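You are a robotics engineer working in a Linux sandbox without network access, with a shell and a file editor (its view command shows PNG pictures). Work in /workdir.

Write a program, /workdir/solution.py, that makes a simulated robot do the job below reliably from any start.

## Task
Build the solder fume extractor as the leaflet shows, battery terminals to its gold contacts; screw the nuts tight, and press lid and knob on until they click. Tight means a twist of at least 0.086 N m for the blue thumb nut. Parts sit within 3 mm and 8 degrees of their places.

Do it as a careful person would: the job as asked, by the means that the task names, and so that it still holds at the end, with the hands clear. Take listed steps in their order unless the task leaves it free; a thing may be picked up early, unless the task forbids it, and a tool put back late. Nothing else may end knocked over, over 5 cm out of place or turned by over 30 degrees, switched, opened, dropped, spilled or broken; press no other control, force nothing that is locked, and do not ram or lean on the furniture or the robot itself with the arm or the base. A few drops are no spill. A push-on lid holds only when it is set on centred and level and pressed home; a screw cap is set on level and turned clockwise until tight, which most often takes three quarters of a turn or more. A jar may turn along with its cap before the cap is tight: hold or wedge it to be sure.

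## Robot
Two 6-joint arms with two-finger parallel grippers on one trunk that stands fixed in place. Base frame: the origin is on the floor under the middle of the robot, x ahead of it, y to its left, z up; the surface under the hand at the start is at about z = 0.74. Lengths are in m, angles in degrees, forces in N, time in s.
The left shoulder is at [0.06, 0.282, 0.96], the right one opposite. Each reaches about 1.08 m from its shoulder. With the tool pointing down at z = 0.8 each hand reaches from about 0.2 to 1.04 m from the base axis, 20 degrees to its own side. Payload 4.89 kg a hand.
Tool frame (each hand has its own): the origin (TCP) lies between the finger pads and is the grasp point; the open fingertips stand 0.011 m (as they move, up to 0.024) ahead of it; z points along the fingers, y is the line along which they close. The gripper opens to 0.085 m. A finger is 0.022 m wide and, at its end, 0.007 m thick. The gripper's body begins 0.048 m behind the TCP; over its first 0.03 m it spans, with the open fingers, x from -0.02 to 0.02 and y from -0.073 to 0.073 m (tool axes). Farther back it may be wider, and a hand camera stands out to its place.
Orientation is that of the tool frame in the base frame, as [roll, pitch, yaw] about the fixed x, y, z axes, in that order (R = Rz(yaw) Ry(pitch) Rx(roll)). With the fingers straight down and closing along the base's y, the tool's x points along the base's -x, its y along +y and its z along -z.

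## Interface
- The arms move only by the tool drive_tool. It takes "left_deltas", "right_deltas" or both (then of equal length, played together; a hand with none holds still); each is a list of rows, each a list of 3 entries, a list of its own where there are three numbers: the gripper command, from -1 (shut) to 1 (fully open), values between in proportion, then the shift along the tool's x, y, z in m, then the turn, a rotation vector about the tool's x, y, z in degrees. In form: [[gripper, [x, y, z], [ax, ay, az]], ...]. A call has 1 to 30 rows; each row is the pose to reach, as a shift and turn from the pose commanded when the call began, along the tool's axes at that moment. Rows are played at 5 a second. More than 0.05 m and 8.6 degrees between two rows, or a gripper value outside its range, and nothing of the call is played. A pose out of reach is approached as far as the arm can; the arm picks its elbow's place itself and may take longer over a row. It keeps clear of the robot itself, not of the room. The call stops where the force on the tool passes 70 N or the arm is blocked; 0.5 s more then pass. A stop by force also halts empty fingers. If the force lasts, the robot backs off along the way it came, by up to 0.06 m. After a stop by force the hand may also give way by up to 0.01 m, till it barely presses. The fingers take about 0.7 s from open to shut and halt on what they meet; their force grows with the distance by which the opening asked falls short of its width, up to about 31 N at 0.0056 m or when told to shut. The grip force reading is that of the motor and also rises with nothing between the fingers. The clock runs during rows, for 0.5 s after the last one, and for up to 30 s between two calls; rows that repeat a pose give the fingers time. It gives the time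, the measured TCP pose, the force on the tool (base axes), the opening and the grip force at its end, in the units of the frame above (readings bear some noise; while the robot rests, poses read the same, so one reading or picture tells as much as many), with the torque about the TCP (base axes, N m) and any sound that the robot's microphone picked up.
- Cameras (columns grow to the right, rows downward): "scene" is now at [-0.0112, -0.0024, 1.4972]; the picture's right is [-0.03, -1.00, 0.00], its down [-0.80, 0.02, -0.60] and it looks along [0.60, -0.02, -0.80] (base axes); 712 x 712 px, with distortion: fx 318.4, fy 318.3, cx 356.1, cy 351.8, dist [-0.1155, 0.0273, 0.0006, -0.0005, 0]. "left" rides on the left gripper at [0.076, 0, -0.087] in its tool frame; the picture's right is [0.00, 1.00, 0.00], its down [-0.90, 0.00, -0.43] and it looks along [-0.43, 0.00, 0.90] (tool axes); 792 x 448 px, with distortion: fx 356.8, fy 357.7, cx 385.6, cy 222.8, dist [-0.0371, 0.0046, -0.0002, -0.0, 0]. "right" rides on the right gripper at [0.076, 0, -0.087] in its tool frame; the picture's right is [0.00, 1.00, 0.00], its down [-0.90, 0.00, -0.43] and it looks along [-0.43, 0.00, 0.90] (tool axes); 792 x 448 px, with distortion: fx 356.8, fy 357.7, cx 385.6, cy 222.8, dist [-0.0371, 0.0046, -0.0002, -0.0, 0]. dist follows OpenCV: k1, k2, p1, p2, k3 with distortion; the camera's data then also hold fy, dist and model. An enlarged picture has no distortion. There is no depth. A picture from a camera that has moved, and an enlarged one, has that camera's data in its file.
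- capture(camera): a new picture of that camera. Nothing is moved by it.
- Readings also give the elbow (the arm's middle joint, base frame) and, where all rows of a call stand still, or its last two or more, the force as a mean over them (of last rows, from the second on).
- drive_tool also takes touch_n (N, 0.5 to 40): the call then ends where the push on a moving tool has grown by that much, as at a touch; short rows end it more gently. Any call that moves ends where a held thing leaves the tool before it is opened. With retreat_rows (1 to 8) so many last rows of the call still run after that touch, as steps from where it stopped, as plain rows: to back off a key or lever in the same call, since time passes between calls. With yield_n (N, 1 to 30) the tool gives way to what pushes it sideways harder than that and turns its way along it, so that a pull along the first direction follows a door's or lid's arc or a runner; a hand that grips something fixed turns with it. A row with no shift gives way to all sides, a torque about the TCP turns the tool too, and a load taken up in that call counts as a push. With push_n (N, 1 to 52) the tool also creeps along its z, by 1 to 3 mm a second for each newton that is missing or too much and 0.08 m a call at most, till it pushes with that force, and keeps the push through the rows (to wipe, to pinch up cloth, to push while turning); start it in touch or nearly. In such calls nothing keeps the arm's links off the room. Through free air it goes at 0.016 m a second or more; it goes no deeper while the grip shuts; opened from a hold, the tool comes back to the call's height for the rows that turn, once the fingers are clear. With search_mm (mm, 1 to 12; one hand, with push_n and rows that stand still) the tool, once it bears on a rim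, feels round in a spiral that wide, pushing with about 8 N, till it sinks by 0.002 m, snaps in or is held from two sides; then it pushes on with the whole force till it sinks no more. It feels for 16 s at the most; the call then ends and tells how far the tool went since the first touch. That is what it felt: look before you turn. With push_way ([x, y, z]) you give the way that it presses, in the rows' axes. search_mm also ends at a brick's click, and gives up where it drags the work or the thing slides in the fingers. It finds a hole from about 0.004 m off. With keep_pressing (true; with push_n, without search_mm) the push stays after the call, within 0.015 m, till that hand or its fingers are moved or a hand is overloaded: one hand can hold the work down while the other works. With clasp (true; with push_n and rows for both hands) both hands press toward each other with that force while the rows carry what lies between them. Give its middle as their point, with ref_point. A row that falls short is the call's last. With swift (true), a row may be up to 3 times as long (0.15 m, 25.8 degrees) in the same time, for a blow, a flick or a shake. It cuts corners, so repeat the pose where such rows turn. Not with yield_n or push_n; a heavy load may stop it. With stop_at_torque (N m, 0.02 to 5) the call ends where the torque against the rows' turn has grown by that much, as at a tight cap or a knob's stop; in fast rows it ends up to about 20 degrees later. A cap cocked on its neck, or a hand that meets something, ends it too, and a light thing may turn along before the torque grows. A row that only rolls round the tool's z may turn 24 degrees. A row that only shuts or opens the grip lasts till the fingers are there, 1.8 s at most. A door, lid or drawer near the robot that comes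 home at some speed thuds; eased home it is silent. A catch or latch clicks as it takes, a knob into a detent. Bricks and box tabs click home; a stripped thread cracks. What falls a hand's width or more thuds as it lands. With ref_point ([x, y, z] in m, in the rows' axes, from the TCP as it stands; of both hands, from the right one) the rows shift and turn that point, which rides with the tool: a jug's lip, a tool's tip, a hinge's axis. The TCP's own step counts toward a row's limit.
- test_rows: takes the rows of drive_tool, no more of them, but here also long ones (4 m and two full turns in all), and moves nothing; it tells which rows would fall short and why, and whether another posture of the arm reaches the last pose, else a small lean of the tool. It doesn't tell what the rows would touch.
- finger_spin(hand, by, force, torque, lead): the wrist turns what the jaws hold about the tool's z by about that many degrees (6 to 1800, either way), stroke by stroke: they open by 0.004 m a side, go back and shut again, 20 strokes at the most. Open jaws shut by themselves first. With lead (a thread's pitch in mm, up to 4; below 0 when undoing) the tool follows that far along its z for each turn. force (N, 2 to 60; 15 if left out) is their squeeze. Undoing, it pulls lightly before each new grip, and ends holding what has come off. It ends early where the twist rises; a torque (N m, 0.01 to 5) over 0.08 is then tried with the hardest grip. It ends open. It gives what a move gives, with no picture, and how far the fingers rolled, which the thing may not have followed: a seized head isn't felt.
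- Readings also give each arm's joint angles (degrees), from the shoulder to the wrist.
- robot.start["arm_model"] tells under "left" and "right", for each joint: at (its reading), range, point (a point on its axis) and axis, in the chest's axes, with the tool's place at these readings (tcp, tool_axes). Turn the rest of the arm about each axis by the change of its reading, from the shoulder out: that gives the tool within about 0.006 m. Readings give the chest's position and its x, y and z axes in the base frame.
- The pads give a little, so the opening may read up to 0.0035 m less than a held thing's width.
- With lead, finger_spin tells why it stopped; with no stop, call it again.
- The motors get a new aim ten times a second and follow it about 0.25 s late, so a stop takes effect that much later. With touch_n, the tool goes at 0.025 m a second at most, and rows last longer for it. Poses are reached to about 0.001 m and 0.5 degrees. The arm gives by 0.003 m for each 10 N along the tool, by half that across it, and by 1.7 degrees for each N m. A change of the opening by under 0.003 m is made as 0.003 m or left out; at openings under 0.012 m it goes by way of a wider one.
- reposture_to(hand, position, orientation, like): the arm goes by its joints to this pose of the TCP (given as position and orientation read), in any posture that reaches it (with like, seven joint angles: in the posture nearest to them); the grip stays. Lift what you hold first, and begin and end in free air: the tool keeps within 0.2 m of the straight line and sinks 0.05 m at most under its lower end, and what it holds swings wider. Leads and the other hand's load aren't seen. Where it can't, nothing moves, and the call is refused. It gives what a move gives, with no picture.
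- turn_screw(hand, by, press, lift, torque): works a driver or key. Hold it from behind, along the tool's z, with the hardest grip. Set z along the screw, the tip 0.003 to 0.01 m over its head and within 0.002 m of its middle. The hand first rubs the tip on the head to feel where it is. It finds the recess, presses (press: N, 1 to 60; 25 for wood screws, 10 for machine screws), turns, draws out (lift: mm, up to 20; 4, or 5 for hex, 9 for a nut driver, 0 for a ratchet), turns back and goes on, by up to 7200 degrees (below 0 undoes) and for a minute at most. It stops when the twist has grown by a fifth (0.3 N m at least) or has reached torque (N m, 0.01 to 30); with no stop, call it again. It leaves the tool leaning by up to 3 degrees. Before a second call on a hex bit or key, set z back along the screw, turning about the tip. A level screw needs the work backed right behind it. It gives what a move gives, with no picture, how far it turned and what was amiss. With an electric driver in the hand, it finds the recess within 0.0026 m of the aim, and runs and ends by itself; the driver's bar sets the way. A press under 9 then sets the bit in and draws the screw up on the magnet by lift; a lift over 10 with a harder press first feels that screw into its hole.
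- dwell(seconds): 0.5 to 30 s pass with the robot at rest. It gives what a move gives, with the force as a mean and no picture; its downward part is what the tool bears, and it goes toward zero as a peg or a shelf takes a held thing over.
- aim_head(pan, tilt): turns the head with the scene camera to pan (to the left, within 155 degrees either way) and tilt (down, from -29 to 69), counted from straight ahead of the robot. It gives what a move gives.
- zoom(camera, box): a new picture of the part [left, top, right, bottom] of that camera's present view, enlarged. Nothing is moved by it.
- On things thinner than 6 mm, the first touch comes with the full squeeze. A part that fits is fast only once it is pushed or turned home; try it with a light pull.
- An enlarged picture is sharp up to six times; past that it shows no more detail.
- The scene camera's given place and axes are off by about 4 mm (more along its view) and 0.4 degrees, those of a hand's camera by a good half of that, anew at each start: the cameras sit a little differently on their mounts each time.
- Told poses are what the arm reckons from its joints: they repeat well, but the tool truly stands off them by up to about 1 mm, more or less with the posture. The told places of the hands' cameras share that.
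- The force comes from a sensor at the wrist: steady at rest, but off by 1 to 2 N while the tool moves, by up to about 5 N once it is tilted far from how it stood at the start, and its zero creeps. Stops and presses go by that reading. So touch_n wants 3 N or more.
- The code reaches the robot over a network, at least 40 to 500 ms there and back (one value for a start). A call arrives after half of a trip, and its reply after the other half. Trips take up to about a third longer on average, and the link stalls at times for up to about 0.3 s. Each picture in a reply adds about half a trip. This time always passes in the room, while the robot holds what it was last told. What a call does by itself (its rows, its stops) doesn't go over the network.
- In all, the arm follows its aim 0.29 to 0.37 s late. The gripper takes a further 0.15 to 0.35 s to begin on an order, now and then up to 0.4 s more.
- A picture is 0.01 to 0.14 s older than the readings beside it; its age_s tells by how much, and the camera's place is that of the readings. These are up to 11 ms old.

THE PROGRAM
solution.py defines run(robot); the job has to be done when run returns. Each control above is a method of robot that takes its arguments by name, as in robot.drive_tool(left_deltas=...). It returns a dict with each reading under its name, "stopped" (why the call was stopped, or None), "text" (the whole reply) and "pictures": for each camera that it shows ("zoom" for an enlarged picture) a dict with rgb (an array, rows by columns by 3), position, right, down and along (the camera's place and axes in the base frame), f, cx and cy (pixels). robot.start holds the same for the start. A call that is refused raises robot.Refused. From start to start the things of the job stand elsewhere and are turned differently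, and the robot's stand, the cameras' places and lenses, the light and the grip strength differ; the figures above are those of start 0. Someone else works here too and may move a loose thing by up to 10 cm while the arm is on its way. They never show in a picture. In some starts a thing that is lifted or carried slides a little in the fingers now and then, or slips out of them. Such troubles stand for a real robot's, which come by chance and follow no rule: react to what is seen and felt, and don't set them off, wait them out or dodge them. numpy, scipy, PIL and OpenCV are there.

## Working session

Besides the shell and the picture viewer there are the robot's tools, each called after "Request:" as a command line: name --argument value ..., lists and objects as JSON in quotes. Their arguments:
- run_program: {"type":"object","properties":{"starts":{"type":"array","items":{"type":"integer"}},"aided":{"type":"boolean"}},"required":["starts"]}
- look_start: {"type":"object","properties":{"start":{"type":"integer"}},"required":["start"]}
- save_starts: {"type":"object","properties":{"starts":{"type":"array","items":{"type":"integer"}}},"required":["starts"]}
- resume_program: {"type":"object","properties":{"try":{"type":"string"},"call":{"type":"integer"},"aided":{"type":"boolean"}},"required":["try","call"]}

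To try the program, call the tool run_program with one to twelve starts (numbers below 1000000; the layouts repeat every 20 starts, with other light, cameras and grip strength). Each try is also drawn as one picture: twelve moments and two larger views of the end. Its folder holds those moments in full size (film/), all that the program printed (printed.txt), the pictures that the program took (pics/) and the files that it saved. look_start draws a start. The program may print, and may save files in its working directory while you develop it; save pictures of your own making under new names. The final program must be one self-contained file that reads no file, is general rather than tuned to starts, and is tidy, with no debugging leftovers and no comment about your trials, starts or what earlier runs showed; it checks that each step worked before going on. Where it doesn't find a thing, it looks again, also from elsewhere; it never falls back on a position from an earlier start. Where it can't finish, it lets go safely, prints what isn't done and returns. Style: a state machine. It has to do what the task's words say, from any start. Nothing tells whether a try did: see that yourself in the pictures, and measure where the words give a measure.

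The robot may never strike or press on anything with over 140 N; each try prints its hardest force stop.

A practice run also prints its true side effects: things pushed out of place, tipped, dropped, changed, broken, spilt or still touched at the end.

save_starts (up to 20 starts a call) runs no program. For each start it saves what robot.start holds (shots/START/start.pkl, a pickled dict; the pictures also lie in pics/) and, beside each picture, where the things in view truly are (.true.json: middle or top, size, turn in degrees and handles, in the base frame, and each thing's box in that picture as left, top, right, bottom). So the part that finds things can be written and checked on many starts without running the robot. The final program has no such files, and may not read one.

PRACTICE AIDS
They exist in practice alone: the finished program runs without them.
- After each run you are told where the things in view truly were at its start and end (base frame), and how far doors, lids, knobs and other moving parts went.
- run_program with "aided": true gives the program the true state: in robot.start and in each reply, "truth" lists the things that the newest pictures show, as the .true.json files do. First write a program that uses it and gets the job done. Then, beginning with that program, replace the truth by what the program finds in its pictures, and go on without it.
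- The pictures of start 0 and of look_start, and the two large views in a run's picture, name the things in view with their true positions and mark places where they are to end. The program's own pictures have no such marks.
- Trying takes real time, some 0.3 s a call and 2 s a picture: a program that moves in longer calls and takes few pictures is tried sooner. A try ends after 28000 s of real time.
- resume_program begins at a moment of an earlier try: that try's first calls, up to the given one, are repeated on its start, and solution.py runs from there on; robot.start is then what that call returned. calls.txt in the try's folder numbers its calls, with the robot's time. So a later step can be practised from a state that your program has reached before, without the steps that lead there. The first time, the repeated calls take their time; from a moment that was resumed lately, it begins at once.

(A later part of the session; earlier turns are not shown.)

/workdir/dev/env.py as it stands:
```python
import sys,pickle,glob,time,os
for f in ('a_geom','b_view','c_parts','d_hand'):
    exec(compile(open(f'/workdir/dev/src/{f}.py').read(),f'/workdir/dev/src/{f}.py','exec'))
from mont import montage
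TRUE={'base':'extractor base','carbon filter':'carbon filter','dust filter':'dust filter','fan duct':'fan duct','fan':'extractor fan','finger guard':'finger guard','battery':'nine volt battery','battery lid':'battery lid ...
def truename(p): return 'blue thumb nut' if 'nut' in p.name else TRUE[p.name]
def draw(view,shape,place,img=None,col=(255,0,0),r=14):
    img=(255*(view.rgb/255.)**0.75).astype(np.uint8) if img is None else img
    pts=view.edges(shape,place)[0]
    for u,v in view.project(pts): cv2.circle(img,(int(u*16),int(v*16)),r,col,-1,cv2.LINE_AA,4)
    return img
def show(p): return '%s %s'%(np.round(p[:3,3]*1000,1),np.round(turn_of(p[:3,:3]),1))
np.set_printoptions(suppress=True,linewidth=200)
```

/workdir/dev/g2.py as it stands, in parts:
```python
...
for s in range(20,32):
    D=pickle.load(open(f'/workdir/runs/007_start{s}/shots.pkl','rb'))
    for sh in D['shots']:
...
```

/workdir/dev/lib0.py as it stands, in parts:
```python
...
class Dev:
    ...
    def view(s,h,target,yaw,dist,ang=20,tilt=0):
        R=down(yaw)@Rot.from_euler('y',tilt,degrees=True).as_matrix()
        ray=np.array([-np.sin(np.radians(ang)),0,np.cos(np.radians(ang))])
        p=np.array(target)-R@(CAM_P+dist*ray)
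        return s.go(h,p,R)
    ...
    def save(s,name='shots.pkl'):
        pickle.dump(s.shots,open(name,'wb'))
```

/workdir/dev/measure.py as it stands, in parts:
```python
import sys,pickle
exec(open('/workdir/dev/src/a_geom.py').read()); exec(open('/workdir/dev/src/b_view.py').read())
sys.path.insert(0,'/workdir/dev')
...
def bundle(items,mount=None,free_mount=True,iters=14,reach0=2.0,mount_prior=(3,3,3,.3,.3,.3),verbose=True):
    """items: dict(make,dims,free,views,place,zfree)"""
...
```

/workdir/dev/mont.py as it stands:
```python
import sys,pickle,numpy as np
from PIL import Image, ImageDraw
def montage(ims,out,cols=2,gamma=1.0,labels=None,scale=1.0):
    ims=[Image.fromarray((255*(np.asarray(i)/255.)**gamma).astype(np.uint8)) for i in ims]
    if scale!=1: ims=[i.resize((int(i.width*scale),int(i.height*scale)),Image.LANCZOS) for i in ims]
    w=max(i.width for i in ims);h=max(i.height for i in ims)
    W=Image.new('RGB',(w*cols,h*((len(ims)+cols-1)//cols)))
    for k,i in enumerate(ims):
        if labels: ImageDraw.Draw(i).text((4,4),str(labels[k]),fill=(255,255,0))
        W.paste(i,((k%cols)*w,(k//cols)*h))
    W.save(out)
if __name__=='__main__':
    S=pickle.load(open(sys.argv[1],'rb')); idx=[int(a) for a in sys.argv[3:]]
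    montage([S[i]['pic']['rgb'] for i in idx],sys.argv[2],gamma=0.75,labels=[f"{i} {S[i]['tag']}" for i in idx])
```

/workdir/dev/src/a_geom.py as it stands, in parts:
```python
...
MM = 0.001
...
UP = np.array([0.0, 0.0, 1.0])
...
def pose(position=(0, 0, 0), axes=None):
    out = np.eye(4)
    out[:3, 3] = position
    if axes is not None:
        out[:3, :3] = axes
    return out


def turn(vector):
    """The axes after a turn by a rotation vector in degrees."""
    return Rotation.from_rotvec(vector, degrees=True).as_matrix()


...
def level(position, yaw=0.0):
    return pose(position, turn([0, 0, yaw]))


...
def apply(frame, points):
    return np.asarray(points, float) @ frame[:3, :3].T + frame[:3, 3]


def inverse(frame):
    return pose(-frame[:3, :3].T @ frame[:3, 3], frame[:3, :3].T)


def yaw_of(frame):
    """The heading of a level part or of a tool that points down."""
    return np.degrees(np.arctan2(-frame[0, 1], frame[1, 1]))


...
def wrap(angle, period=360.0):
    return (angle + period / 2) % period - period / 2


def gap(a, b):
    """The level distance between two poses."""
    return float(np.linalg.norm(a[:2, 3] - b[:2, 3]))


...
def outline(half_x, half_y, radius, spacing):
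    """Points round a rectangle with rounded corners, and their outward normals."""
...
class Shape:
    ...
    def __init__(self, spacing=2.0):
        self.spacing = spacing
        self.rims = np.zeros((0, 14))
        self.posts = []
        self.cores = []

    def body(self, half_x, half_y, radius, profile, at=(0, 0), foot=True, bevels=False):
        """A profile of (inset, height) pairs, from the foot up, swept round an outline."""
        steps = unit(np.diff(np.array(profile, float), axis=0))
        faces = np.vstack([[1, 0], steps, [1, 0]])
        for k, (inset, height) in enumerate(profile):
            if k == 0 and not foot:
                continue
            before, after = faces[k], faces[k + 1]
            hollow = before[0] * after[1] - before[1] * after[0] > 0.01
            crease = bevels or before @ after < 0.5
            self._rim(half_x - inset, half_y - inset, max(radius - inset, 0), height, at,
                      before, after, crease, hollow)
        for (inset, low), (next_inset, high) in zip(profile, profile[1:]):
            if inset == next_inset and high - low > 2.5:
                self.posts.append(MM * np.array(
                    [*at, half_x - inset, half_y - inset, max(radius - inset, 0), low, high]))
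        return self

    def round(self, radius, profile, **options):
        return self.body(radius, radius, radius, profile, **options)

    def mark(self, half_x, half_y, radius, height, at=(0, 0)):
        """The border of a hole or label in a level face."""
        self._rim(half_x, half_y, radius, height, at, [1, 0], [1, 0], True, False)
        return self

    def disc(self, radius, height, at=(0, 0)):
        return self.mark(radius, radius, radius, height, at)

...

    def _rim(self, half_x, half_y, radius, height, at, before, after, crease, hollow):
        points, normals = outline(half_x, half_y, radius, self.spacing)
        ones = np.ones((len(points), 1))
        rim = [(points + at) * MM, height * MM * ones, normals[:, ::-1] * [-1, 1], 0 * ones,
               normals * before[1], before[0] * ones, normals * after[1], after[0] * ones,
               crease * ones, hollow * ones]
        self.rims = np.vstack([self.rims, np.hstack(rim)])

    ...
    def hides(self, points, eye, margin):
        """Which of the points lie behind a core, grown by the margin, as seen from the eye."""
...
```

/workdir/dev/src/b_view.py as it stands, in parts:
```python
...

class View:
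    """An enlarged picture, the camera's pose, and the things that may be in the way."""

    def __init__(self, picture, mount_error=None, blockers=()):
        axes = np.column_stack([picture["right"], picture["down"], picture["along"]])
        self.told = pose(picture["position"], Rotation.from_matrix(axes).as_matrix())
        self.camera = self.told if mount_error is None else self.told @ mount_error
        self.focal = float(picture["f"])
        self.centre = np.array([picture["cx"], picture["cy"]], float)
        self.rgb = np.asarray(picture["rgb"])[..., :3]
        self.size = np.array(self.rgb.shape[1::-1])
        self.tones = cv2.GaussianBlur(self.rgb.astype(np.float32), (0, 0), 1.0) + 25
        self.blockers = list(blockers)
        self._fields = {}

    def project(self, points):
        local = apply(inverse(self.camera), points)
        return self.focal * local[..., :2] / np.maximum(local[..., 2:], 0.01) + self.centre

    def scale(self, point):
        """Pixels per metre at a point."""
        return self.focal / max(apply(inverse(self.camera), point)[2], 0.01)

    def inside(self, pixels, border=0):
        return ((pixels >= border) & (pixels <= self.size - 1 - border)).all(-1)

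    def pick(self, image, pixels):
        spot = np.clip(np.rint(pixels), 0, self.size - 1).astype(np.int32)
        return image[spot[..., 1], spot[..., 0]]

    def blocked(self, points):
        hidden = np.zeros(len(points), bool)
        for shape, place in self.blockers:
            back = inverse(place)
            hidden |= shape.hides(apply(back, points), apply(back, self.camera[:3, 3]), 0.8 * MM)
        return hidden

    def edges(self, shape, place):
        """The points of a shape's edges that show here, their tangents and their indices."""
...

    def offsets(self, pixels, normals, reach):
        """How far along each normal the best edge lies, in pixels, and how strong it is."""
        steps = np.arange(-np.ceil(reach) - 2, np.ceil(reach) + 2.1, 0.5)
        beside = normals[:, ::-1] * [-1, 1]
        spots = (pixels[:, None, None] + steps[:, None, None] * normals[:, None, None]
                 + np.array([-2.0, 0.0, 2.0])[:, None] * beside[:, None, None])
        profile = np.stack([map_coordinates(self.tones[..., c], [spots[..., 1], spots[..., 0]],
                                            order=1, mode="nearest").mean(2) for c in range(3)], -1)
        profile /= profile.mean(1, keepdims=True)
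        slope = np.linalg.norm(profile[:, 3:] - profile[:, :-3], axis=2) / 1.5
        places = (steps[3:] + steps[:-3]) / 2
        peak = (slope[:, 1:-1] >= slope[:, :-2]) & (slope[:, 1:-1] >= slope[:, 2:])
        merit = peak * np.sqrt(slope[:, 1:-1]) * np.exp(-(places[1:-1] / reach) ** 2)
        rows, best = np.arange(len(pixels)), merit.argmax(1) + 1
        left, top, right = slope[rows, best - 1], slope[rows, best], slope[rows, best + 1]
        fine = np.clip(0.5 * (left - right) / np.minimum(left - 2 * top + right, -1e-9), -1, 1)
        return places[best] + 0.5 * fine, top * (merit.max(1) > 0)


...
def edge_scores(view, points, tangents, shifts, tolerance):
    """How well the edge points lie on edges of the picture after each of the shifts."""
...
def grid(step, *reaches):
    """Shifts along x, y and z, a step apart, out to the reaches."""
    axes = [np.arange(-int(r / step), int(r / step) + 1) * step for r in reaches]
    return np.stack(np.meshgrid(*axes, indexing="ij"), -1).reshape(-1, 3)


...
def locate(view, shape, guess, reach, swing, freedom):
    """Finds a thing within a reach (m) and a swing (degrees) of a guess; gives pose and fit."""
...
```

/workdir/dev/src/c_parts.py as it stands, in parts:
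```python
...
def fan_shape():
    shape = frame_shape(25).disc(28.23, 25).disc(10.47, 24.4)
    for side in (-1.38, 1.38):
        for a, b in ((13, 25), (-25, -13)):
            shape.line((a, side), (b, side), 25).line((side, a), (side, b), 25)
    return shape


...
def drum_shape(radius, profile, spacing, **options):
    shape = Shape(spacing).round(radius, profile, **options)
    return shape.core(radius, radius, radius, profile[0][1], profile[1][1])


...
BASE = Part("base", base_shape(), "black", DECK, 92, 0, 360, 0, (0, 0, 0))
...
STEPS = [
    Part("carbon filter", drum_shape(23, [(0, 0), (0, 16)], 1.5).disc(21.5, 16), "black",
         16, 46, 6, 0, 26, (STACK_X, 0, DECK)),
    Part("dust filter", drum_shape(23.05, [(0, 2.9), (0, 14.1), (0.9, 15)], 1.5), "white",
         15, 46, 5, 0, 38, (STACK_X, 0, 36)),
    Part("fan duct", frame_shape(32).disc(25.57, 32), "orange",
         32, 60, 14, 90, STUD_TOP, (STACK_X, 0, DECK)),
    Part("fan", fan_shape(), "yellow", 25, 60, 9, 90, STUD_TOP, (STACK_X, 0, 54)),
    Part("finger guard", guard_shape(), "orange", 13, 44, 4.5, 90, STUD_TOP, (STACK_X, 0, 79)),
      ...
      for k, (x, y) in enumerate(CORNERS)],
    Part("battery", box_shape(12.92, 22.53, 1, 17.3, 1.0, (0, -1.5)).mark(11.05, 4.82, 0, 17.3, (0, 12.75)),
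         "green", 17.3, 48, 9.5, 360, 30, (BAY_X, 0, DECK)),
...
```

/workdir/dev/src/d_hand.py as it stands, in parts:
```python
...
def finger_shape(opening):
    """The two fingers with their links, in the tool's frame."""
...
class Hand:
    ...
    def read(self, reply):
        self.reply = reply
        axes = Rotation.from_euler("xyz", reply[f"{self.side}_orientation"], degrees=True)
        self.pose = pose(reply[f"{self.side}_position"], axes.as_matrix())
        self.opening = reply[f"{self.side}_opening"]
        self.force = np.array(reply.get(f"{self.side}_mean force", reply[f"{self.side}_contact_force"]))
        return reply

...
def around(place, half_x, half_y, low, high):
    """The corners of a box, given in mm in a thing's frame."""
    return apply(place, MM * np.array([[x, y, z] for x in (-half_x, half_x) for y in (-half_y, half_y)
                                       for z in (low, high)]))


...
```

Request:
resume_program --try "006_start0" --call 160

```text
start 0: the program ran to its end; ended at 388 s after 99 calls; force stops 0; side effects: fx nut3 is still touched; picture: runs/009_start0/film.png
truly, at the start (base frame, m): extractor base middle [0.57, -0.04, 0.787], turned -37.0 degrees; carbon filter middle [0.657, -0.213, 0.752], turned -86.0 degrees; dust filter middle [0.662, -0.295, 0.751], turned -86.0 degrees; fan duct middle [0.547, 0.239, 0.76], turned -90.0 degrees; extractor fan middle [0.547, 0.145, 0.756], turned -90.0 degrees; finger guard middle [0.651, 0.239, 0.75], turned -90.0 degrees; nine volt battery middle [0.55, -0.21, 0.752], turned -86.0 degrees; battery lid middle [0.555, -0.274, 0.754], turned -86.0 degrees; speed knob middle [0.559, -0.336, 0.752], turned -86.0 degrees; blue thumb nut middle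 [0.622, 0.173, 0.754], turned -90.0 degrees; blue thumb nut middle [0.672, 0.173, 0.754], turned -90.0 degrees; blue thumb nut middle [0.622, 0.123, 0.754], turned -90.0 degrees; blue thumb nut middle [0.672, 0.123, 0.754], turned -90.0 degrees; filter parts tray middle [0.602, -0.269, 0.746], turned -86.0 degrees; fan parts tray middle [0.599, 0.192, 0.746], turned -90.0 degrees; orange workshop t-shirt middle [0.609, -0.539, 0.776], its own corners (two of the hem, then the upper outer ends) [[0.613, -0.458, 0.742], [0.632, -0.534, 0.741], [0.511, -0.555, 0.741], [0.682, -0.478, 0.743]], the middle of its top edge [0.557, -0.629, 0.742], 17% lying open
truly, at the end (base frame, m): extractor base middle [0.552, -0.031, 0.787], turned -38.0 degrees; fan duct middle [0.52, -0.006, 0.778], turned -128.0 degrees; extractor fan middle [0.52, -0.006, 0.806], turned -128.0 degrees; finger guard middle [0.52, -0.006, 0.825], turned -128.0 degrees; nine volt battery middle [0.55, -0.21, 0.752], turned -86.0 degrees; battery lid middle [0.555, -0.274, 0.754], turned -86.0 degrees; speed knob middle [0.559, -0.336, 0.752], turned -86.0 degrees; blue thumb nut middle [0.622, 0.173, 0.754], turned -90.0 degrees; blue thumb nut middle [0.672, 0.173, 0.754], turned -90.0 degrees; blue thumb nut middle [0.622, 0.123, 0.754], turned -90.0 degrees; blue thumb nut middle [0.485, -0.011, 0.851], turned -90.0 degrees; fan parts tray middle [0.599, 0.192, 0.746], turned -90.0 degrees; filter parts tray middle [0.602, -0.269, 0.746], turned -86.0 degrees; orange workshop t-shirt middle [0.609, -0.539, 0.776], its own corners (two of the hem, then the upper outer ends) [[0.613, -0.458, 0.742], [0.632, -0.534, 0.741], [0.511, -0.555, 0.741], [0.682, -0.478, 0.743]], the middle of its top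 edge [0.557, -0.629, 0.742], 17% lying open; fume extractor leaflet middle [0.849, 0.035, 0.873], turned -88.0 degrees
ince the first touch: [-0.0069, 0.0053, -0.001]']
creep 0.16 held [-0.33 -0.57 35.31] 0.8 0.98 base [563.82 -34.1  739.65] [563.82 -34.09 739.64] -35.57 0.56 0.62
 off (0, -0.8) aligned [ 0.2 -0.6] then [ 0.3 -0.9] z 89.2 False [0.5 0.1 0.5]
   on z 85.9 [ 0.6 -1.1] True [0.  0.7 1. ]
creep 0.35 held [-0.17 -0.59 35.04] 0.7 0.98 base [558.77 -32.83 739.36] [558.88 -32.82 739.25] -37.53 0.83 0.84
 off (1.3, 0) aligned [ 1.4 -0.1] then [ 1.4 -0.2] z 94.6 True [0.8 0.5 1. ]
   search z 86.7 [-1.1 -0.5] [-0.03  1.42  6.86] 4.5 ['the left tool went since the first touch: [-0.0025, -0.0002, -0.0078]', 'stopped in row 3 (left hand): it sank and bears again, or is held from two sides; the commanded pose is now the measured one']
creep 0.29 held [-0.29 -0.61 35.09] 0.6 0.98 base [558.17 -32.54 738.94] [558.16 -32.55 738.99] -37.43 0.83 0.84
 off (0, -1.3) aligned [ 0.  -1.2] then [-0.5 -1.2] z 93.6 True [0.3 1.2 0.6]
   search z 86.8 [-1.3 -0.9] [-0.78  2.25  6.59] 3.3 ['the left tool went since the first touch: [-0.001, 0.0002, -0.0067]', 'stopped in row 3 (left hand): it sank and bears again, or is held from two sides; the commanded pose is now the measured one']
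creep 0.32 held [-0.2  -0.64 34.97] 0.6 0.99 base [556.76 -33.28 739.56] [556.79 -33.29 739.61] -37.73 0.87 0.84
 off (-2, 0) aligned [-2.2 -0.9] then [-1.5 -0.8] z 93.0 True [1.7 0.6 0.1]
   search z 86.4 [-1.4 -0.2] [2.32 1.54 6.53] 3.5 ['the left tool went since the first touch: [0.0004, 0.0005, -0.0067]', 'stopped in row 3 (left hand): it sank and bears again, or is held from two sides; the commanded pose is now the measured one']
creep 0.13 held [-0.3  -0.64 35.09] 0.7 0.99 base [555.78 -32.38 739.16] [555.59 -32.54 739.31] -37.32 0.81 0.74
 off (0, 2) aligned [0.3 1.8] then [-0.4  2.5] z 94.4 True [0.5 0.3 1.2]
   search z 86.5 [-0.8  0.6] [-0.08  0.17  7.18] 5.2 ['the left tool went since the first touch: [-0.0003, -0.0022, -0.0079]', 'stopped in row 3 (left hand): it sank and bears again, or is held from two sides; the commanded pose is now the measured one']
creep 0.33 held [-0.33 -0.59 34.9 ] 0.3 0.98 base [554.54 -32.39 739.29] [554.64 -32.28 739.29] -37.67 0.72 0.68
 off (2.5, -2) aligned [ 2.7 -2.2] then [ 2.9 -2.2] z 94.5 True [1.3 0.5 1. ]
   search z 86.6 [-0.5 -0.1] [-0.36  0.99  6.9 ] 5.0 ['the left tool went since the first touch: [-0.0032, 0.0021, -0.0078]', 'stopped in row 3 (left hand): it sank and bears again, or is held from two sides; the commanded pose is now the measured one']
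```

```bash
cd /workdir; cut -c1-330 runs/009_start0/printed.txt | head -14; ls runs/009_start0/pics | tail -44 | grep png | tr '\n' ' '
```

```text
creep 0.22 held [-0.1  -0.52 36.53] 0.6 0.99 base [569.94 -41.   740.08] [570.1  -40.98 739.93] -37.04 0.97 0.97
 off (0, 0) aligned [-0.2 -0.1] then [0.  0.1] z 88.5 False [0.1 0.9 0.4]
   on z 86.3 [-0.2  0.1] True [-0.1  0.1  1. ]
creep 0.14 held [-0.14 -0.46 36.85] 0.5 0.98 base [569.62 -40.71 739.61] [569.73 -40.64 739.51] -36.86 0.92 0.96
 off (0.8, 0) aligned [0.6 0.1] then [0.4 0.2] z 88.1 False [-0.3  0.5  0.7]
   on z 86.2 [0.  0.2] True [0.  0.8 0.6]
creep 0.43 held [ 0.04 -0.5  36.76] 0.8 0.99 base [570.13 -40.54 739.26] [570.24 -40.53 739.2 ] -37.14 0.89 0.94
 off (-0.8, 0) aligned [-0.6  0.1] then [-0.6  0.3] z 88.0 False [0.5 0.6 0.4]
   on z 86.5 [-0.8  0.2] True [0.9 0.6 0.6]
creep 0.23 held [ 0.15 -0.54 36.61] 0.8 0.99 base [569.18 -39.91 739.26] [569.28 -39.88 739.21] -37.2 0.89 0.95
 off (0, 0.8) aligned [0.1 0.5] then [-0.7  0.7] z 92.5 True [0.2 0.5 0.6]
   search z 85.8 [-7.6  5.8] [ 1.91 -0.42  8.08] 12.8 ['the left tool went since the first touch: [-0.0069, 0.0053, -0.001]']
creep 0.16 held [-0.33 -0.57 35.31] 0.8 0.98 base [563.82 -34.1  739.65] [563.82 -34.09 739.64] -35.57 0.56 0.62
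 off (0, -0.8) aligned [ 0.2 -0.6] then [ 0.3 -0.9] z 89.2 False [0.5 0.1 0.5]
195_left.png 197_zoom.png 198_zoom.png 208_zoom.png 209_zoom.png 218_zoom.png 219_zoom.png 227_zoom.png 228_zoom.png 239_zoom.png 240_zoom.png 246_zoom.png 247_zoom.png 254_zoom.png 255_zoom.png 262_zoom.png 263_zoom.png 276_zoom.png 277_zoom.png 290_zoom.png 291_zoom.png 
```

```bash
cd /workdir/dev; cat > g3.py <<'EOF'
from env import *
import json
from PIL import Image
fs=['f005_see_carbon_filter','f008_held_carbon_filter','f010_see_dust_filter','f035_see_thumb_nut_1','f065_see_speed_knob','f068_held_speed_knob']
montage([np.array(Image.open(f'/workdir/runs/006_start0/{f}.jpg')) for f in fs],'v/a.png',cols=2,labels=fs)
EOF
python3 g3.py
```

```text
(no output)
```

View /workdir/dev/v/a.png

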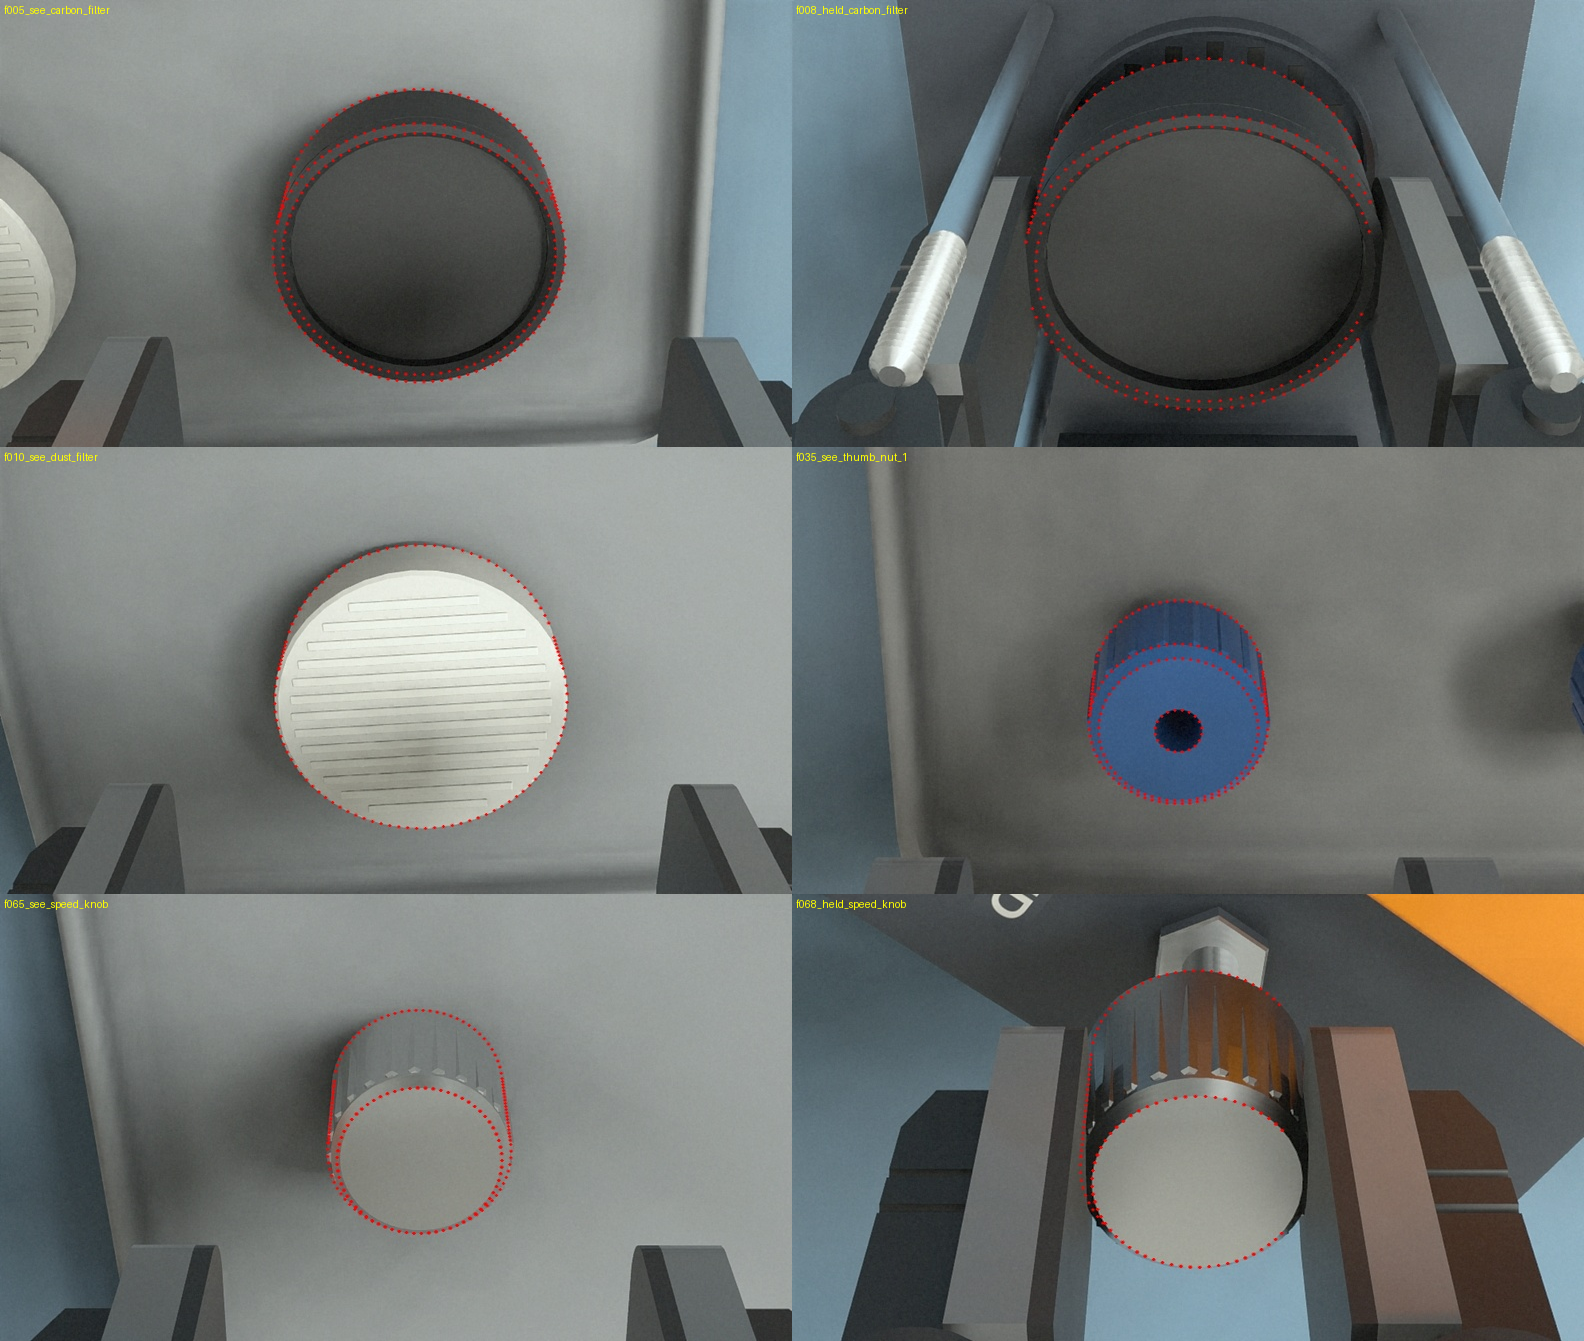

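```bash
cd /workdir/dev; cat >> env.py <<'EOF'
import json
from PIL import Image
def loadpic(path):
    d=json.load(open(path[:-4]+'.json')); d['rgb']=np.array(Image.open(path).convert('RGB')); return d
def zooms(run): return sorted(glob.glob(f'/workdir/runs/{run}/pics/*_zoom.png'),key=lambda p:int(os.path.basename(p).split('_')[0]))
EOF
cat > g4.py <<'EOF'
from env import *
import measure
Z=zooms('006_start0')
ME=pose(np.array([-1.8,-1.2,2.7])*MM,turn([-0.18,0.28,-0.02]))
def carbon(r,h,ri,d): return drum_shape(r,[(0,0),(0,h)],1.5).disc(ri,h)
v=View(loadpic(Z[5]),ME)
S=pickle.load(open('/workdir/runs/005_start0/shots.pkl','rb'))+pickle.load(open('/workdir/runs/003_start0/shots.pkl','rb'))
print([(i,s['tag']) for i,s in enumerate(S)])
img=(255*(v.rgb/255.)**0.55).astype(np.uint8)[60:400,240:600]
Image.fromarray(img).resize((1080,1020),Image.LANCZOS).save('v/a.png')
EOF
python3 g4.py
```

```text
[(0, 'base_studs'), (1, 'base_bay'), (2, 'base_studs'), (3, 'base_bay'), (4, 'base_studs'), (5, 'base_bay'), (6, 'base_studs'), (7, 'base_bay'), (8, 'base_studs'), (9, 'base_bay'), (10, 'base_studs'), (11, 'base_bay'), (12, 'base_studs'), (13, 'base_bay'), (14, 'fan duct'), (15, 'fan duct'), (16, 'extractor fan'), (17, 'extractor fan'), (18, 'finger guard'), (19, 'finger guard'), (20, 'blue thumb nut'), (21, 'blue thumb nut'), (22, 'base_studs'), (23, 'base_bay'), (24, 'base_studs'), (25, 'base_bay'), (26, 'base_studs'), (27, 'base_bay'), (28, 'base_studs'), (29, 'base_bay'), (30, 'base_studs'), (31, 'base_bay'), (32, 'base_studs'), (33, 'base_bay'), (34, 'base_studs'), (35, 'base_bay'), (36, 'carbon filter'), (37, 'carbon filter'), (38, 'carbon filter'), (39, 'dust filter'), (40, 'dust filter'), (41, 'dust filter'), (42, 'nine volt battery'), (43, 'nine volt battery'), (44, 'nine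 volt battery'), (45, 'battery lid'), (46, 'battery lid'), (47, 'battery lid'), (48, 'speed knob'), (49, 'speed knob'), (50, 'speed knob'), (51, 'fingers'), (52, 'fingers'), (53, 'fingers'), (54, 'fingers'), (55, 'fingers'), (56, 'base'), (57, 'base_studs'), (58, 'base_bay'), (59, 'base'), (60, 'base_studs'), (61, 'base_bay'), (62, 'base'), (63, 'base_studs'), (64, 'base_bay'), (65, 'base'), (66, 'base_studs'), (67, 'base_bay'), (68, 'base'), (69, 'base_studs'), (70, 'base_bay'), (71, 'fan duct'), (72, 'fan duct'), (73, 'extractor fan'), (74, 'extractor fan'), (75, 'finger guard'), (76, 'finger guard'), (77, 'blue thumb nut'), (78, 'blue thumb nut'), (79, 'carbon filter'), (80, 'carbon filter'), (81, 'dust filter'), (82, 'dust filter'), (83, 'nine volt battery'), (84, 'nine volt battery'), (85, 'nine volt battery'), (86, 'battery lid'), (87, 'battery lid'), (88, 'speed knob'), (89, 'speed knob')]
```

View /workdir/dev/v/a.png

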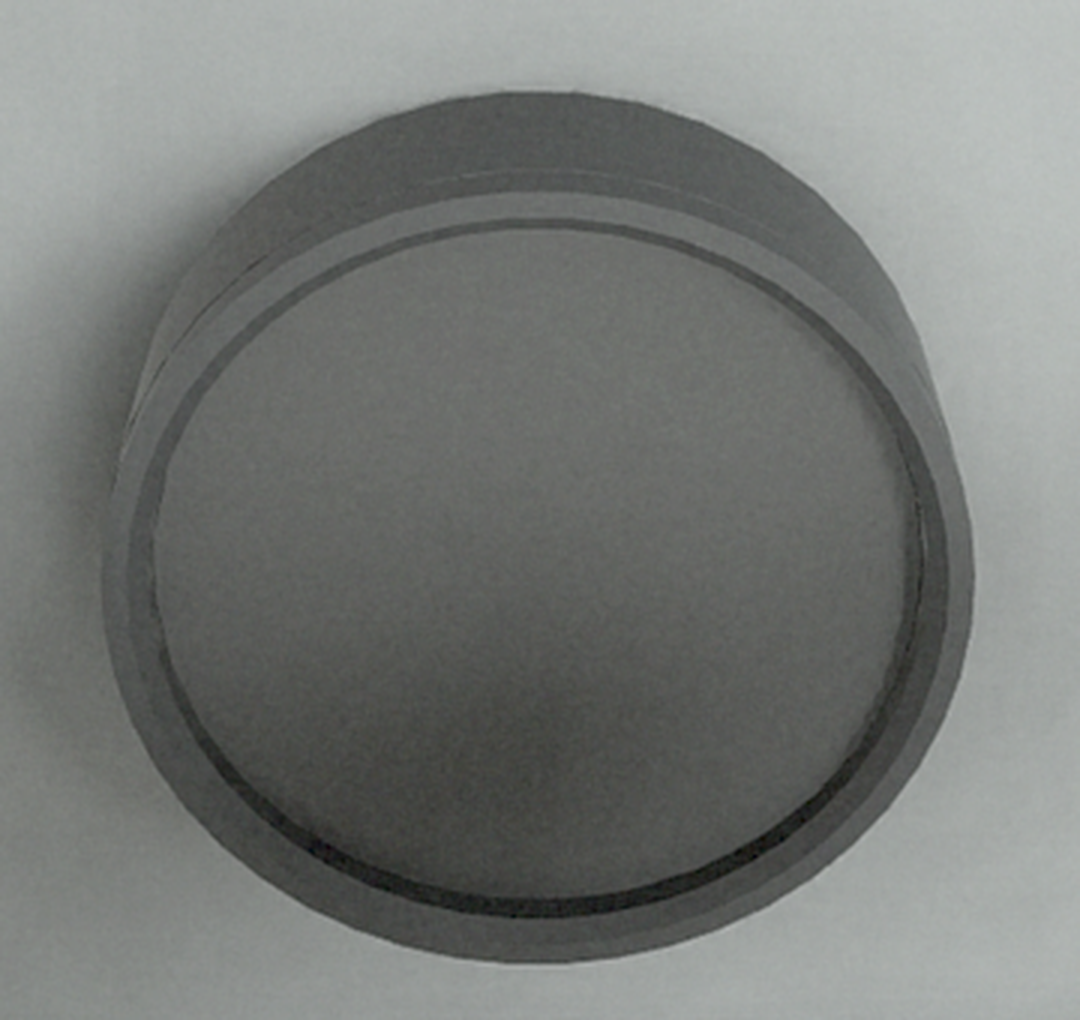

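```bash
cd /workdir/dev; cat > g4.py <<'EOF'
from env import *
import measure
Z=zooms('006_start0')
ME=pose(np.array([-1.8,-1.2,2.7])*MM,turn([-0.18,0.28,-0.02]))
def carbon(r,h,ri,r2,h2): return drum_shape(r,[(0,0),(0,h)],1.5).disc(ri,h).disc(r2,h2)
S=pickle.load(open('/workdir/runs/005_start0/shots.pkl','rb'))+pickle.load(open('/workdir/runs/003_start0/shots.pkl','rb'))
items=[]
for vs in ([View(loadpic(Z[5]),ME)]+[View(S[i]['pic'],ME) for i in (36,37,38,79,80)],):
    items.append(dict(make=carbon,dims=dict(r=23,h=16,ri=21.5,r2=20.3,h2=14.5),free=['r','h','ri','r2','h2'],views=vs,place=locate(vs[0],STEPS[0].shape,level([0.657,-0.213,0.744]),0.004,0,(3,3,0.1,0,0,0))[0],ys=1e-9))
measure.bundle(items,ME,free_mount=True,reach0=0.9)
I=items[0]
montage([draw(v,carbon(**I['dims']),I['place']) for v in I['views'][:4]],'v/a.png')
EOF
python3 g4.py
```

```text
mount [-1.19 -1.05  1.74] [-0.294  0.161 -0.334]
carbon [ 656.82 -212.59  743.93] -0.0 {'r': 22.94, 'h': 16.69, 'ri': 21.59, 'r2': 20.3, 'h2': 14.5} [0.95, 0.99, 0.92, 0.99, 0.96, 0.97]
```

```bash
cd /workdir/dev; python3 - <<'EOF'
s=open('src/c_parts.py').read()
s=s.replace('.disc(21.5, 16), "black"','.disc(21.55, 16).disc(20.3, 13.9), "black"')
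open('src/c_parts.py','w').write(s)
s=open('src/b_view.py').read()
s=s.replace('''    def offsets(self, pixels, normals, reach):''','''    def paint(self, colour):
        """Where the picture has this colour, as ones among zeros."""
        if colour not in self._paints:
            hue, saturation, value = cv2.split(cv2.cvtColor((self.tones - 25) / 255, cv2.COLOR_RGB2HSV))
            mask = np.ones(hue.shape, np.float32)
            for channel, (low, high) in zip((hue, saturation, value / np.median(value)), COLOURS[colour]):
                mask *= (channel >= low) & (channel <= high)
            self._paints[colour] = mask
        return self._paints[colour]

    def offsets(self, pixels, normals, reach):''')
s=s.replace("self._fields = {}","self._fields, self._paints = {}, {}")
s=s.replace('''class View:''','''# Ranges of hue (degrees), saturation, and brightness relative to the picture's median.
COLOURS = {
    "black": ((0, 360), (0, 0.5), (0, 0.66)),
    "grey": ((0, 360), (0, 0.33), (0.55, 1.7)),
    "white": ((0, 360), (0, 0.28), (1.22, 99)),
    "orange": ((12, 38), (0.5, 1), (0, 99)),
    "yellow": ((36, 70), (0.3, 1), (0.9, 99)),
    "green": ((110, 170), (0.22, 1), (0, 99)),
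    "blue": ((205, 232), (0.52, 1), (0, 99)),
}


class View:''')
open('src/b_view.py','w').write(s)
EOF
cat > g5.py <<'EOF'
from env import *
def search(view, part, area, count=5):
    """The likely poses of a part in a view, best first, each with its merit."""
    shape, step, cell = part.shape, 2.5 * MM, 0.06
    extent = np.linalg.norm(shape.rims[:, :2], axis=1).max()
    turns = grid(np.degrees(2.2 * step / extent), 0, 0, part.symmetry / 2)
    middle = UP * part.height * 0.7 * MM
    paint = view.paint(part.colour)
    hits=[]
    for centre in area:
        spots = centre + grid(step, cell / 2, cell / 2, 0)
        pixels = view.project(spots + middle)
        keep=view.inside(pixels,10)
        if not keep.any(): continue
        r=max(1,int(view.scale(centre)*part.blob*MM))
        key=(part.colour,r//3)
        if key not in view._paints: view._paints[key]=cv2.blur(paint,(r//3*3+1,)*2)
        keep &= view.pick(view._paints[key], pixels) > part.fill
        if not keep.any(): continue
        shifts=spots[keep]-centre
        scores=np.full((len(turns),len(shifts)),-1.)
        for k,t in enumerate(turns):
            points,tangents,_=view.edges(shape,pose(centre+shifts.mean(0),turn(t)))
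            if len(points)>=8:
                few=slice(None,None,len(points)//120+1)
                scores[k]=edge_scores(view,points[few],tangents[few],shifts-shifts.mean(0),step)
        for _ in range(2):
            k,j=np.unravel_index(scores.argmax(),scores.shape)
            if scores[k,j]<=0: break
            hits.append((scores[k,j],pose(centre+shifts[j],turn(turns[k]))))
            scores[np.ix_(np.abs(wrap(turns[:,2]-turns[k,2],part.symmetry or 360))<25,np.linalg.norm(shifts-shifts[j],axis=1)<0.012)]=-1
    hits.sort(key=lambda h:-h[0])
    out=[]
    for sc,p in hits[:count]:
        q,sh=locate(view,shape,p,0.003,3 if part.symmetry else 0,(3,3,1,0,0,3 if part.symmetry else 0))
        out.append((sc,sh,q))
    return out
KINDS=[BASE]+STEPS[:6]+STEPS[9:]
for p in KINDS: p.blob=0.7*p.width; p.fill=0.35
STEPS[3].colour='black'; STEPS[-1].colour='grey'; STEPS[2].blob=60; STEPS[9].blob=20; STEPS[10].blob=30
if __name__=='__main__':
  for s in map(int,sys.argv[1:]):
    D=pickle.load(open(f'/workdir/runs/007_start{s}/shots.pkl','rb'))
    for sh in D['shots']:
        if sh['tag'] not in('tile',): continue
        v=View(sh['pic'])
        area=np.array([0.62,-0.05,0.744])+grid(0.06,0.25,0.5,0)
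        for p in KINDS:
            t0=time.time()
            tr=[level([*t['centre'][:2],0],t['yaw']) for t in D['truth'] if t['name']==truename(p)]
            R=search(v,p,area-UP*(0.004 if p is BASE else 0),6)
            txt=' '.join('%s%.2f/%.2f'%('*' if any(gap(q,t)<0.015 and (not p.symmetry or abs(wrap(yaw_of(q)-yaw_of(t),p.symmetry))<5) for t in tr) else '',sc,shr) for sc,shr,q in R)
            if R: print(s,'%-14s %.1fs'%(p.name,time.time()-t0),txt)
EOF
time python3 g5.py 22
```

```text
22 base           16.6s 0.66/0.34 0.57/0.34 0.56/0.34 0.54/0.36 0.54/0.32 0.53/0.41
22 carbon filter  0.5s 0.63/0.39 0.60/0.46 0.60/0.41 0.54/0.34 0.52/0.34 0.48/0.37
22 dust filter    0.3s 0.47/0.51 0.41/0.54 0.40/0.57 0.39/0.54 0.38/0.33 0.36/0.49
22 fan duct       1.0s *1.21/0.99 *0.91/0.98 *0.73/0.37 0.70/0.47 0.70/0.38 0.70/0.47
22 fan            1.3s *1.01/0.95 *0.75/0.95 0.58/0.50 0.49/0.40 0.35/0.40 0.30/0.21
22 finger guard   1.6s *1.28/0.88 1.02/0.69 0.71/0.41 0.63/0.54 0.61/0.48 0.61/0.48
22 thumb nut 1    0.3s *0.75/0.82 *0.73/0.82 *0.72/0.82 *0.72/0.83 *0.55/0.42 *0.54/0.42
22 battery lid    0.8s 1.19/0.66 1.11/0.56 1.11/0.66 1.03/0.43 0.95/0.72 0.95/0.66
22 speed knob     0.8s 0.60/0.40 0.53/0.44 0.50/0.51 0.49/0.40 0.49/0.40 0.41/0.43
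22 base           33.3s *1.06/0.92 0.77/0.55 0.74/0.55 0.67/0.39 0.63/0.31 0.63/0.31
22 carbon filter  0.5s 0.85/0.34 0.83/0.31 0.78/0.60 0.73/0.55 0.72/0.42 0.66/0.37
22 dust filter    0.2s 0.72/0.36 0.63/0.35 0.49/0.60 0.48/0.56 0.45/0.52 0.45/0.45
22 fan duct       0.2s 0.36/0.28 0.28/0.24
22 fan            1.7s *1.02/0.95 *0.80/0.95 0.70/0.36 0.68/0.38 0.57/0.48 0.51/0.35
22 finger guard   0.7s 0.26/0.28 0.22/0.27 0.21/0.25 0.21/0.24
22 thumb nut 1    0.4s *0.76/0.83 *0.75/0.83 *0.74/0.82 *0.73/0.82 *0.57/0.36 *0.56/0.36
22 battery        0.3s 0.68/0.65 0.68/0.56 0.59/0.39 0.53/0.45
22 battery lid    0.3s 0.60/0.45 0.48/0.39 0.47/0.35 0.45/0.39
22 speed knob     0.8s 0.61/0.33 0.60/0.41 0.60/0.38 0.57/0.36 0.51/0.37 0.51/0.39
22 base           23.9s *1.07/0.90 0.77/0.54 0.73/0.54 0.73/0.41 0.64/0.31 0.58/0.35
22 carbon filter  0.5s *1.45/0.63 *0.83/0.35 0.75/0.59 0.73/0.57 0.69/0.48 0.64/0.37
22 dust filter    0.2s *1.35/0.99 0.92/0.56 0.91/0.63 0.74/0.44 0.64/0.28 *0.58/0.40
22 fan duct       0.7s 0.49/0.32 0.47/0.27 0.44/0.28 0.44/0.19 0.44/0.19 0.39/0.19
22 fan            1.4s 0.63/0.35 0.63/0.35 0.56/0.28 0.54/0.33 0.49/0.34 0.46/0.46
22 finger guard   1.3s 0.55/0.33 0.55/0.31 0.53/0.25 0.51/0.31 0.38/0.27 0.35/0.31
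22 battery        0.5s 1.14/0.77 1.14/0.77 *1.08/0.97 0.96/0.77 0.96/0.77 *0.92/0.97
22 battery lid    0.5s *1.23/0.99 *1.08/0.99 0.89/0.61 0.81/0.68 0.80/0.55 0.63/0.40
22 speed knob     0.8s 0.61/0.30 *0.61/0.83 0.59/0.44 0.58/0.39 0.55/0.45 0.55/0.46
22 base           15.2s 0.52/0.22 0.50/0.24 0.49/0.22 0.44/0.22 0.44/0.38 0.42/0.35
22 carbon filter  0.4s *1.37/0.65 *0.83/0.33 0.62/0.39 *0.58/0.41 *0.51/0.25 0.46/0.26
22 dust filter    0.2s *1.39/0.97 0.98/0.59 0.65/0.57 *0.45/0.33
22 fan duct       1.6s 0.57/0.29 0.47/0.32 0.46/0.43 0.45/0.28 0.45/0.27 0.44/0.40
22 fan            1.1s 0.53/0.32 0.50/0.27 0.49/0.31 0.44/0.26 0.24/0.41 0.24/0.36
22 finger guard   2.4s 0.66/0.33 0.61/0.36 0.60/0.38 0.55/0.31 0.53/0.37 0.52/0.37
22 battery        0.5s 1.08/0.79 1.08/0.79 *1.05/0.97 0.92/0.79 0.92/0.79 *0.88/0.97
22 battery lid    1.5s *1.20/0.99 *1.05/0.99 0.97/0.48 0.90/0.69 0.88/0.58 0.87/0.67
22 speed knob     0.7s *0.59/0.78 0.53/0.47 0.52/0.47 *0.47/0.77 0.47/0.44 0.47/0.44
real	1m55.608s
user	1m55.571s
sys	0m0.228s
```

```bash
cd /workdir/dev; python3 - <<'EOF'
s=open('src/a_geom.py').read()
s=s.replace('''        faces = np.vstack([[1, 0], steps, [1, 0]])''','''        faces = np.vstack([[-1, 0], steps, [1, 0]])''')
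s=s.replace('''        self.cores = []

''','''        self.cores = []
        self.patches = []

''',1)
s=s.replace('''    def _rim(self''','''    def patch(self, colour, half_x, half_y, height, at=(0, 0)):
        """A level area with a colour of its own."""
        spots = [[at[0] + i * half_x, at[1] + j * half_y, height + 0.1] for i in (-1, 0, 1) for j in (-1, 0, 1)]
        self.patches.append((colour, MM * np.array(spots)))
        return self

    def cover(self, other, at):
        """Takes in the cores of a thing that sits on this one."""
        self.cores += [core + MM * np.array([at[0], at[1], 0, 0, 0, at[2], at[2]]) for core in other.cores]
        return self

    def skin(self, out=0.0):
        """Points all over the first core, or so far out from it, in m."""
        x, y, half_x, half_y, radius, low, high = self.cores[0] / MM
        out, spacing = out / MM, (half_x + half_y) / 5
        rings = [(outline(half_x + out, half_y + out, radius + out, spacing)[0], low + share * (high - low))
                 for share in (0.25, 0.75)]
        rings += [(share * outline(half_x, half_y, radius, spacing / share)[0], height)
                  for share in (0.45, 0.85) for height in (low - out, high + out)]
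        return MM * np.vstack([np.column_stack([ring + (x, y), np.full(len(ring), z)]) for ring, z in rings])

    def distance(self, points):
        """How far each point, in the shape's frame, lies outside the cores."""
        distances = []
        for x, y, half_x, half_y, radius, low, high in self.cores:
            over = np.abs(points[:, :2] - [x, y]) - [half_x - radius, half_y - radius]
            aside = np.linalg.norm(np.maximum(over, 0), axis=1) + np.minimum(over.max(1), 0) - radius
            distances.append(np.maximum(aside, np.maximum(low - points[:, 2], points[:, 2] - high)))
        return np.min(distances, axis=0)

    def _rim(self''')
open('src/a_geom.py','w').write(s)
s=open('src/c_parts.py').read()
s=s.replace('''.disc(28.23, 25).disc(10.47, 24.4)''','''.disc(28.23, 25).disc(10.47, 24.4).patch("yellow", 5, 5, 25)''')
s=s.replace('''.mark(11.05, 4.82, 0, 17.3, (0, 12.75)),''','''.mark(11.05, 4.82, 0, 17.3, (0, 12.75)).patch("white", 7, 2, 17.3, (0, 12.75)),''')
s=s.replace('fan_shape(), "yellow"','fan_shape(), "black"').replace('"metal"','"grey"')
open('src/c_parts.py','w').write(s)
EOF
cat > g5.py <<'EOF'
from env import *
def colour_match(view, shape, colour, place):
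    eye = apply(inverse(place), view.camera[:3, 3])
    def fraction(local, paint, default):
        points = apply(place, local)
        shown = ~shape.hides(local, eye, -0.4 * MM) & ~view.blocked(points) & view.inside(view.project(points))
        return float(view.pick(view.paint(paint), view.project(points[shown])).mean()) if shown.any() else default
    inside=fraction(shape.skin(),colour,0.0)
    halo=shape.skin(4*MM)
    halo=halo[~shape.hides(halo,eye,2*MM)&~shape.hides(halo,2*halo.mean(0)-eye+ (halo.mean(0)-eye)*50,2*MM)]
    return inside, fraction(halo,colour,0.0), min([1]+[fraction(p,c,1.0) for c,p in shape.patches])
def search(view, part, centres, cell, count=5):
    shape = part.shape
    extent = np.linalg.norm(shape.rims[:, :2], axis=1).max()
    step = max(2.2 * MM, extent / 18)
    turns = grid(np.degrees(2.0 * step / extent), 0, 0, part.symmetry / 2)
    skin = shape.skin()[::3]
    paint = view.paint(part.colour)
    hits=[]
    for centre in centres:
        spots = centre + grid(step, cell / 2, cell / 2, 0)
        spots = spots[view.inside(view.project(spots), 10)]
        cloud = skin * [1, 1, 1] if not part.symmetry else np.vstack([0.6*skin[::2], 0.6*skin[::2, [1, 0, 2]]])
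        if not len(spots): continue
        spots = spots[view.pick(paint, view.project(spots[:, None] + cloud)).mean(1) > 0.4]
        if not len(spots): continue
        middle=spots.mean(0)
        scores=np.full((len(turns),len(spots)),-1.)
        for k,t in enumerate(turns):
            points,tangents,_=view.edges(shape,pose(middle,turn(t)))
            if len(points)>=8:
                few=slice(None,None,len(points)//120+1)
                scores[k]=edge_scores(view,points[few],tangents[few],spots-middle,step)
        for _ in range(3):
            k,j=np.unravel_index(scores.argmax(),scores.shape)
            if scores[k,j]<=0: break
            p=pose(spots[j],turn(turns[k]))
            i,o,pa=colour_match(view,shape,part.colour,p)
            if part.colour=='grey': o=0
            hits.append((scores[k,j]*i*(1-o)*(0.5+pa/2),p))
            scores[np.ix_(np.abs(wrap(turns[:,2]-turns[k,2],part.symmetry or 360))<25,np.linalg.norm(spots-spots[j],axis=1)<0.014)]=-1
    hits.sort(key=lambda h:-h[0])
    out=[]
    for sc,p in hits[:count]:
        q,sh=locate(view,shape,p,1.2*step,4 if part.symmetry else 0,(3,3,1,0,0,3 if part.symmetry else 0))
        out.append((sc,sh,q,colour_match(view,shape,part.colour,q)))
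    return out
KINDS=[BASE]+STEPS[:6]+STEPS[9:]
if __name__=='__main__':
  import collections
  G=collections.defaultdict(list)
  for s in map(int,sys.argv[2:]):
    D=pickle.load(open(f'/workdir/runs/007_start{s}/shots.pkl','rb'))
    for sh in D['shots']:
        if sh['tag']!=sys.argv[1]: continue
        v=View(sh['pic'])
        if sh['tag']=='tray': v.blockers=[(finger_shape(sh['opening']),sh['tool'])]
        area=np.array([0.62,-0.05,0.744])+grid(0.12,0.25,0.5,0)
        for p in KINDS:
            t0=time.time()
            tr=[level([*t['centre'][:2],0.744],t['yaw']) for t in D['truth'] if t['name']==truename(p)]
            R=search(v,p,area-UP*(0.004 if p is BASE else 0),0.12,7 if 'nut' in p.name else 5)
            G[p.name,'time'].append(time.time()-t0)
            ok=lambda q,t: gap(q,t)<0.016 and (not p.symmetry or abs(wrap(yaw_of(q)-yaw_of(t),p.symmetry))<5)
            for t in tr:
                if v.inside(v.project(around(t,88 if p is BASE else p.width/2,p.width/2,0,p.height)),12).all():
                    m=[r for r in R if ok(r[2],t)]
                    if not m: print('MISS',s,p.name,show(t))
                    else:
                        r=max(m,key=lambda r:r[1]); G[p.name,'true'].append((r[0],r[1],*r[3]))
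            for r in R:
                if not any(gap(r[2],t)<0.016 and (p.symmetry!=360 or ok(r[2],t)) for t in tr): G[p.name,'false'].append((r[0],r[1],*r[3],s,*r[2][:2,3]))
  for p in KINDS:
    print(p.name,'time %.1f'%np.mean(G[p.name,'time']))
    T=np.array(G[p.name,'true']); F=np.array(G[p.name,'false'])
    mer=lambda A: A[:,1]*np.minimum(1,A[:,2]/0.7)*(1-A[:,3]*(p.colour!='grey'))*(0.5+A[:,4]/2)
    if len(T): print('  true',len(T),'min',np.round(T.min(0),2),'max',np.round(T.max(0),2),'merit min %.2f'%mer(T).min())
    if len(F):
        for k in np.argsort(-mer(F))[:2]: print('  false',np.round(F[k],2),'merit %.2f'%mer(F)[k])
EOF
(time python3 g5.py tile 20 22 25 27 29 31) > v/o1.txt 2>&1 & (time python3 g5.py tray 20 21 22 23 24 25 26 27 28 29 30 31) > v/o2.txt 2>&1; wait; cat v/o1.txt v/o2.txt
```

```text
Still running in the background as job /tmp/bash_jobs.1000/545aea28470b (pid 2221).
```

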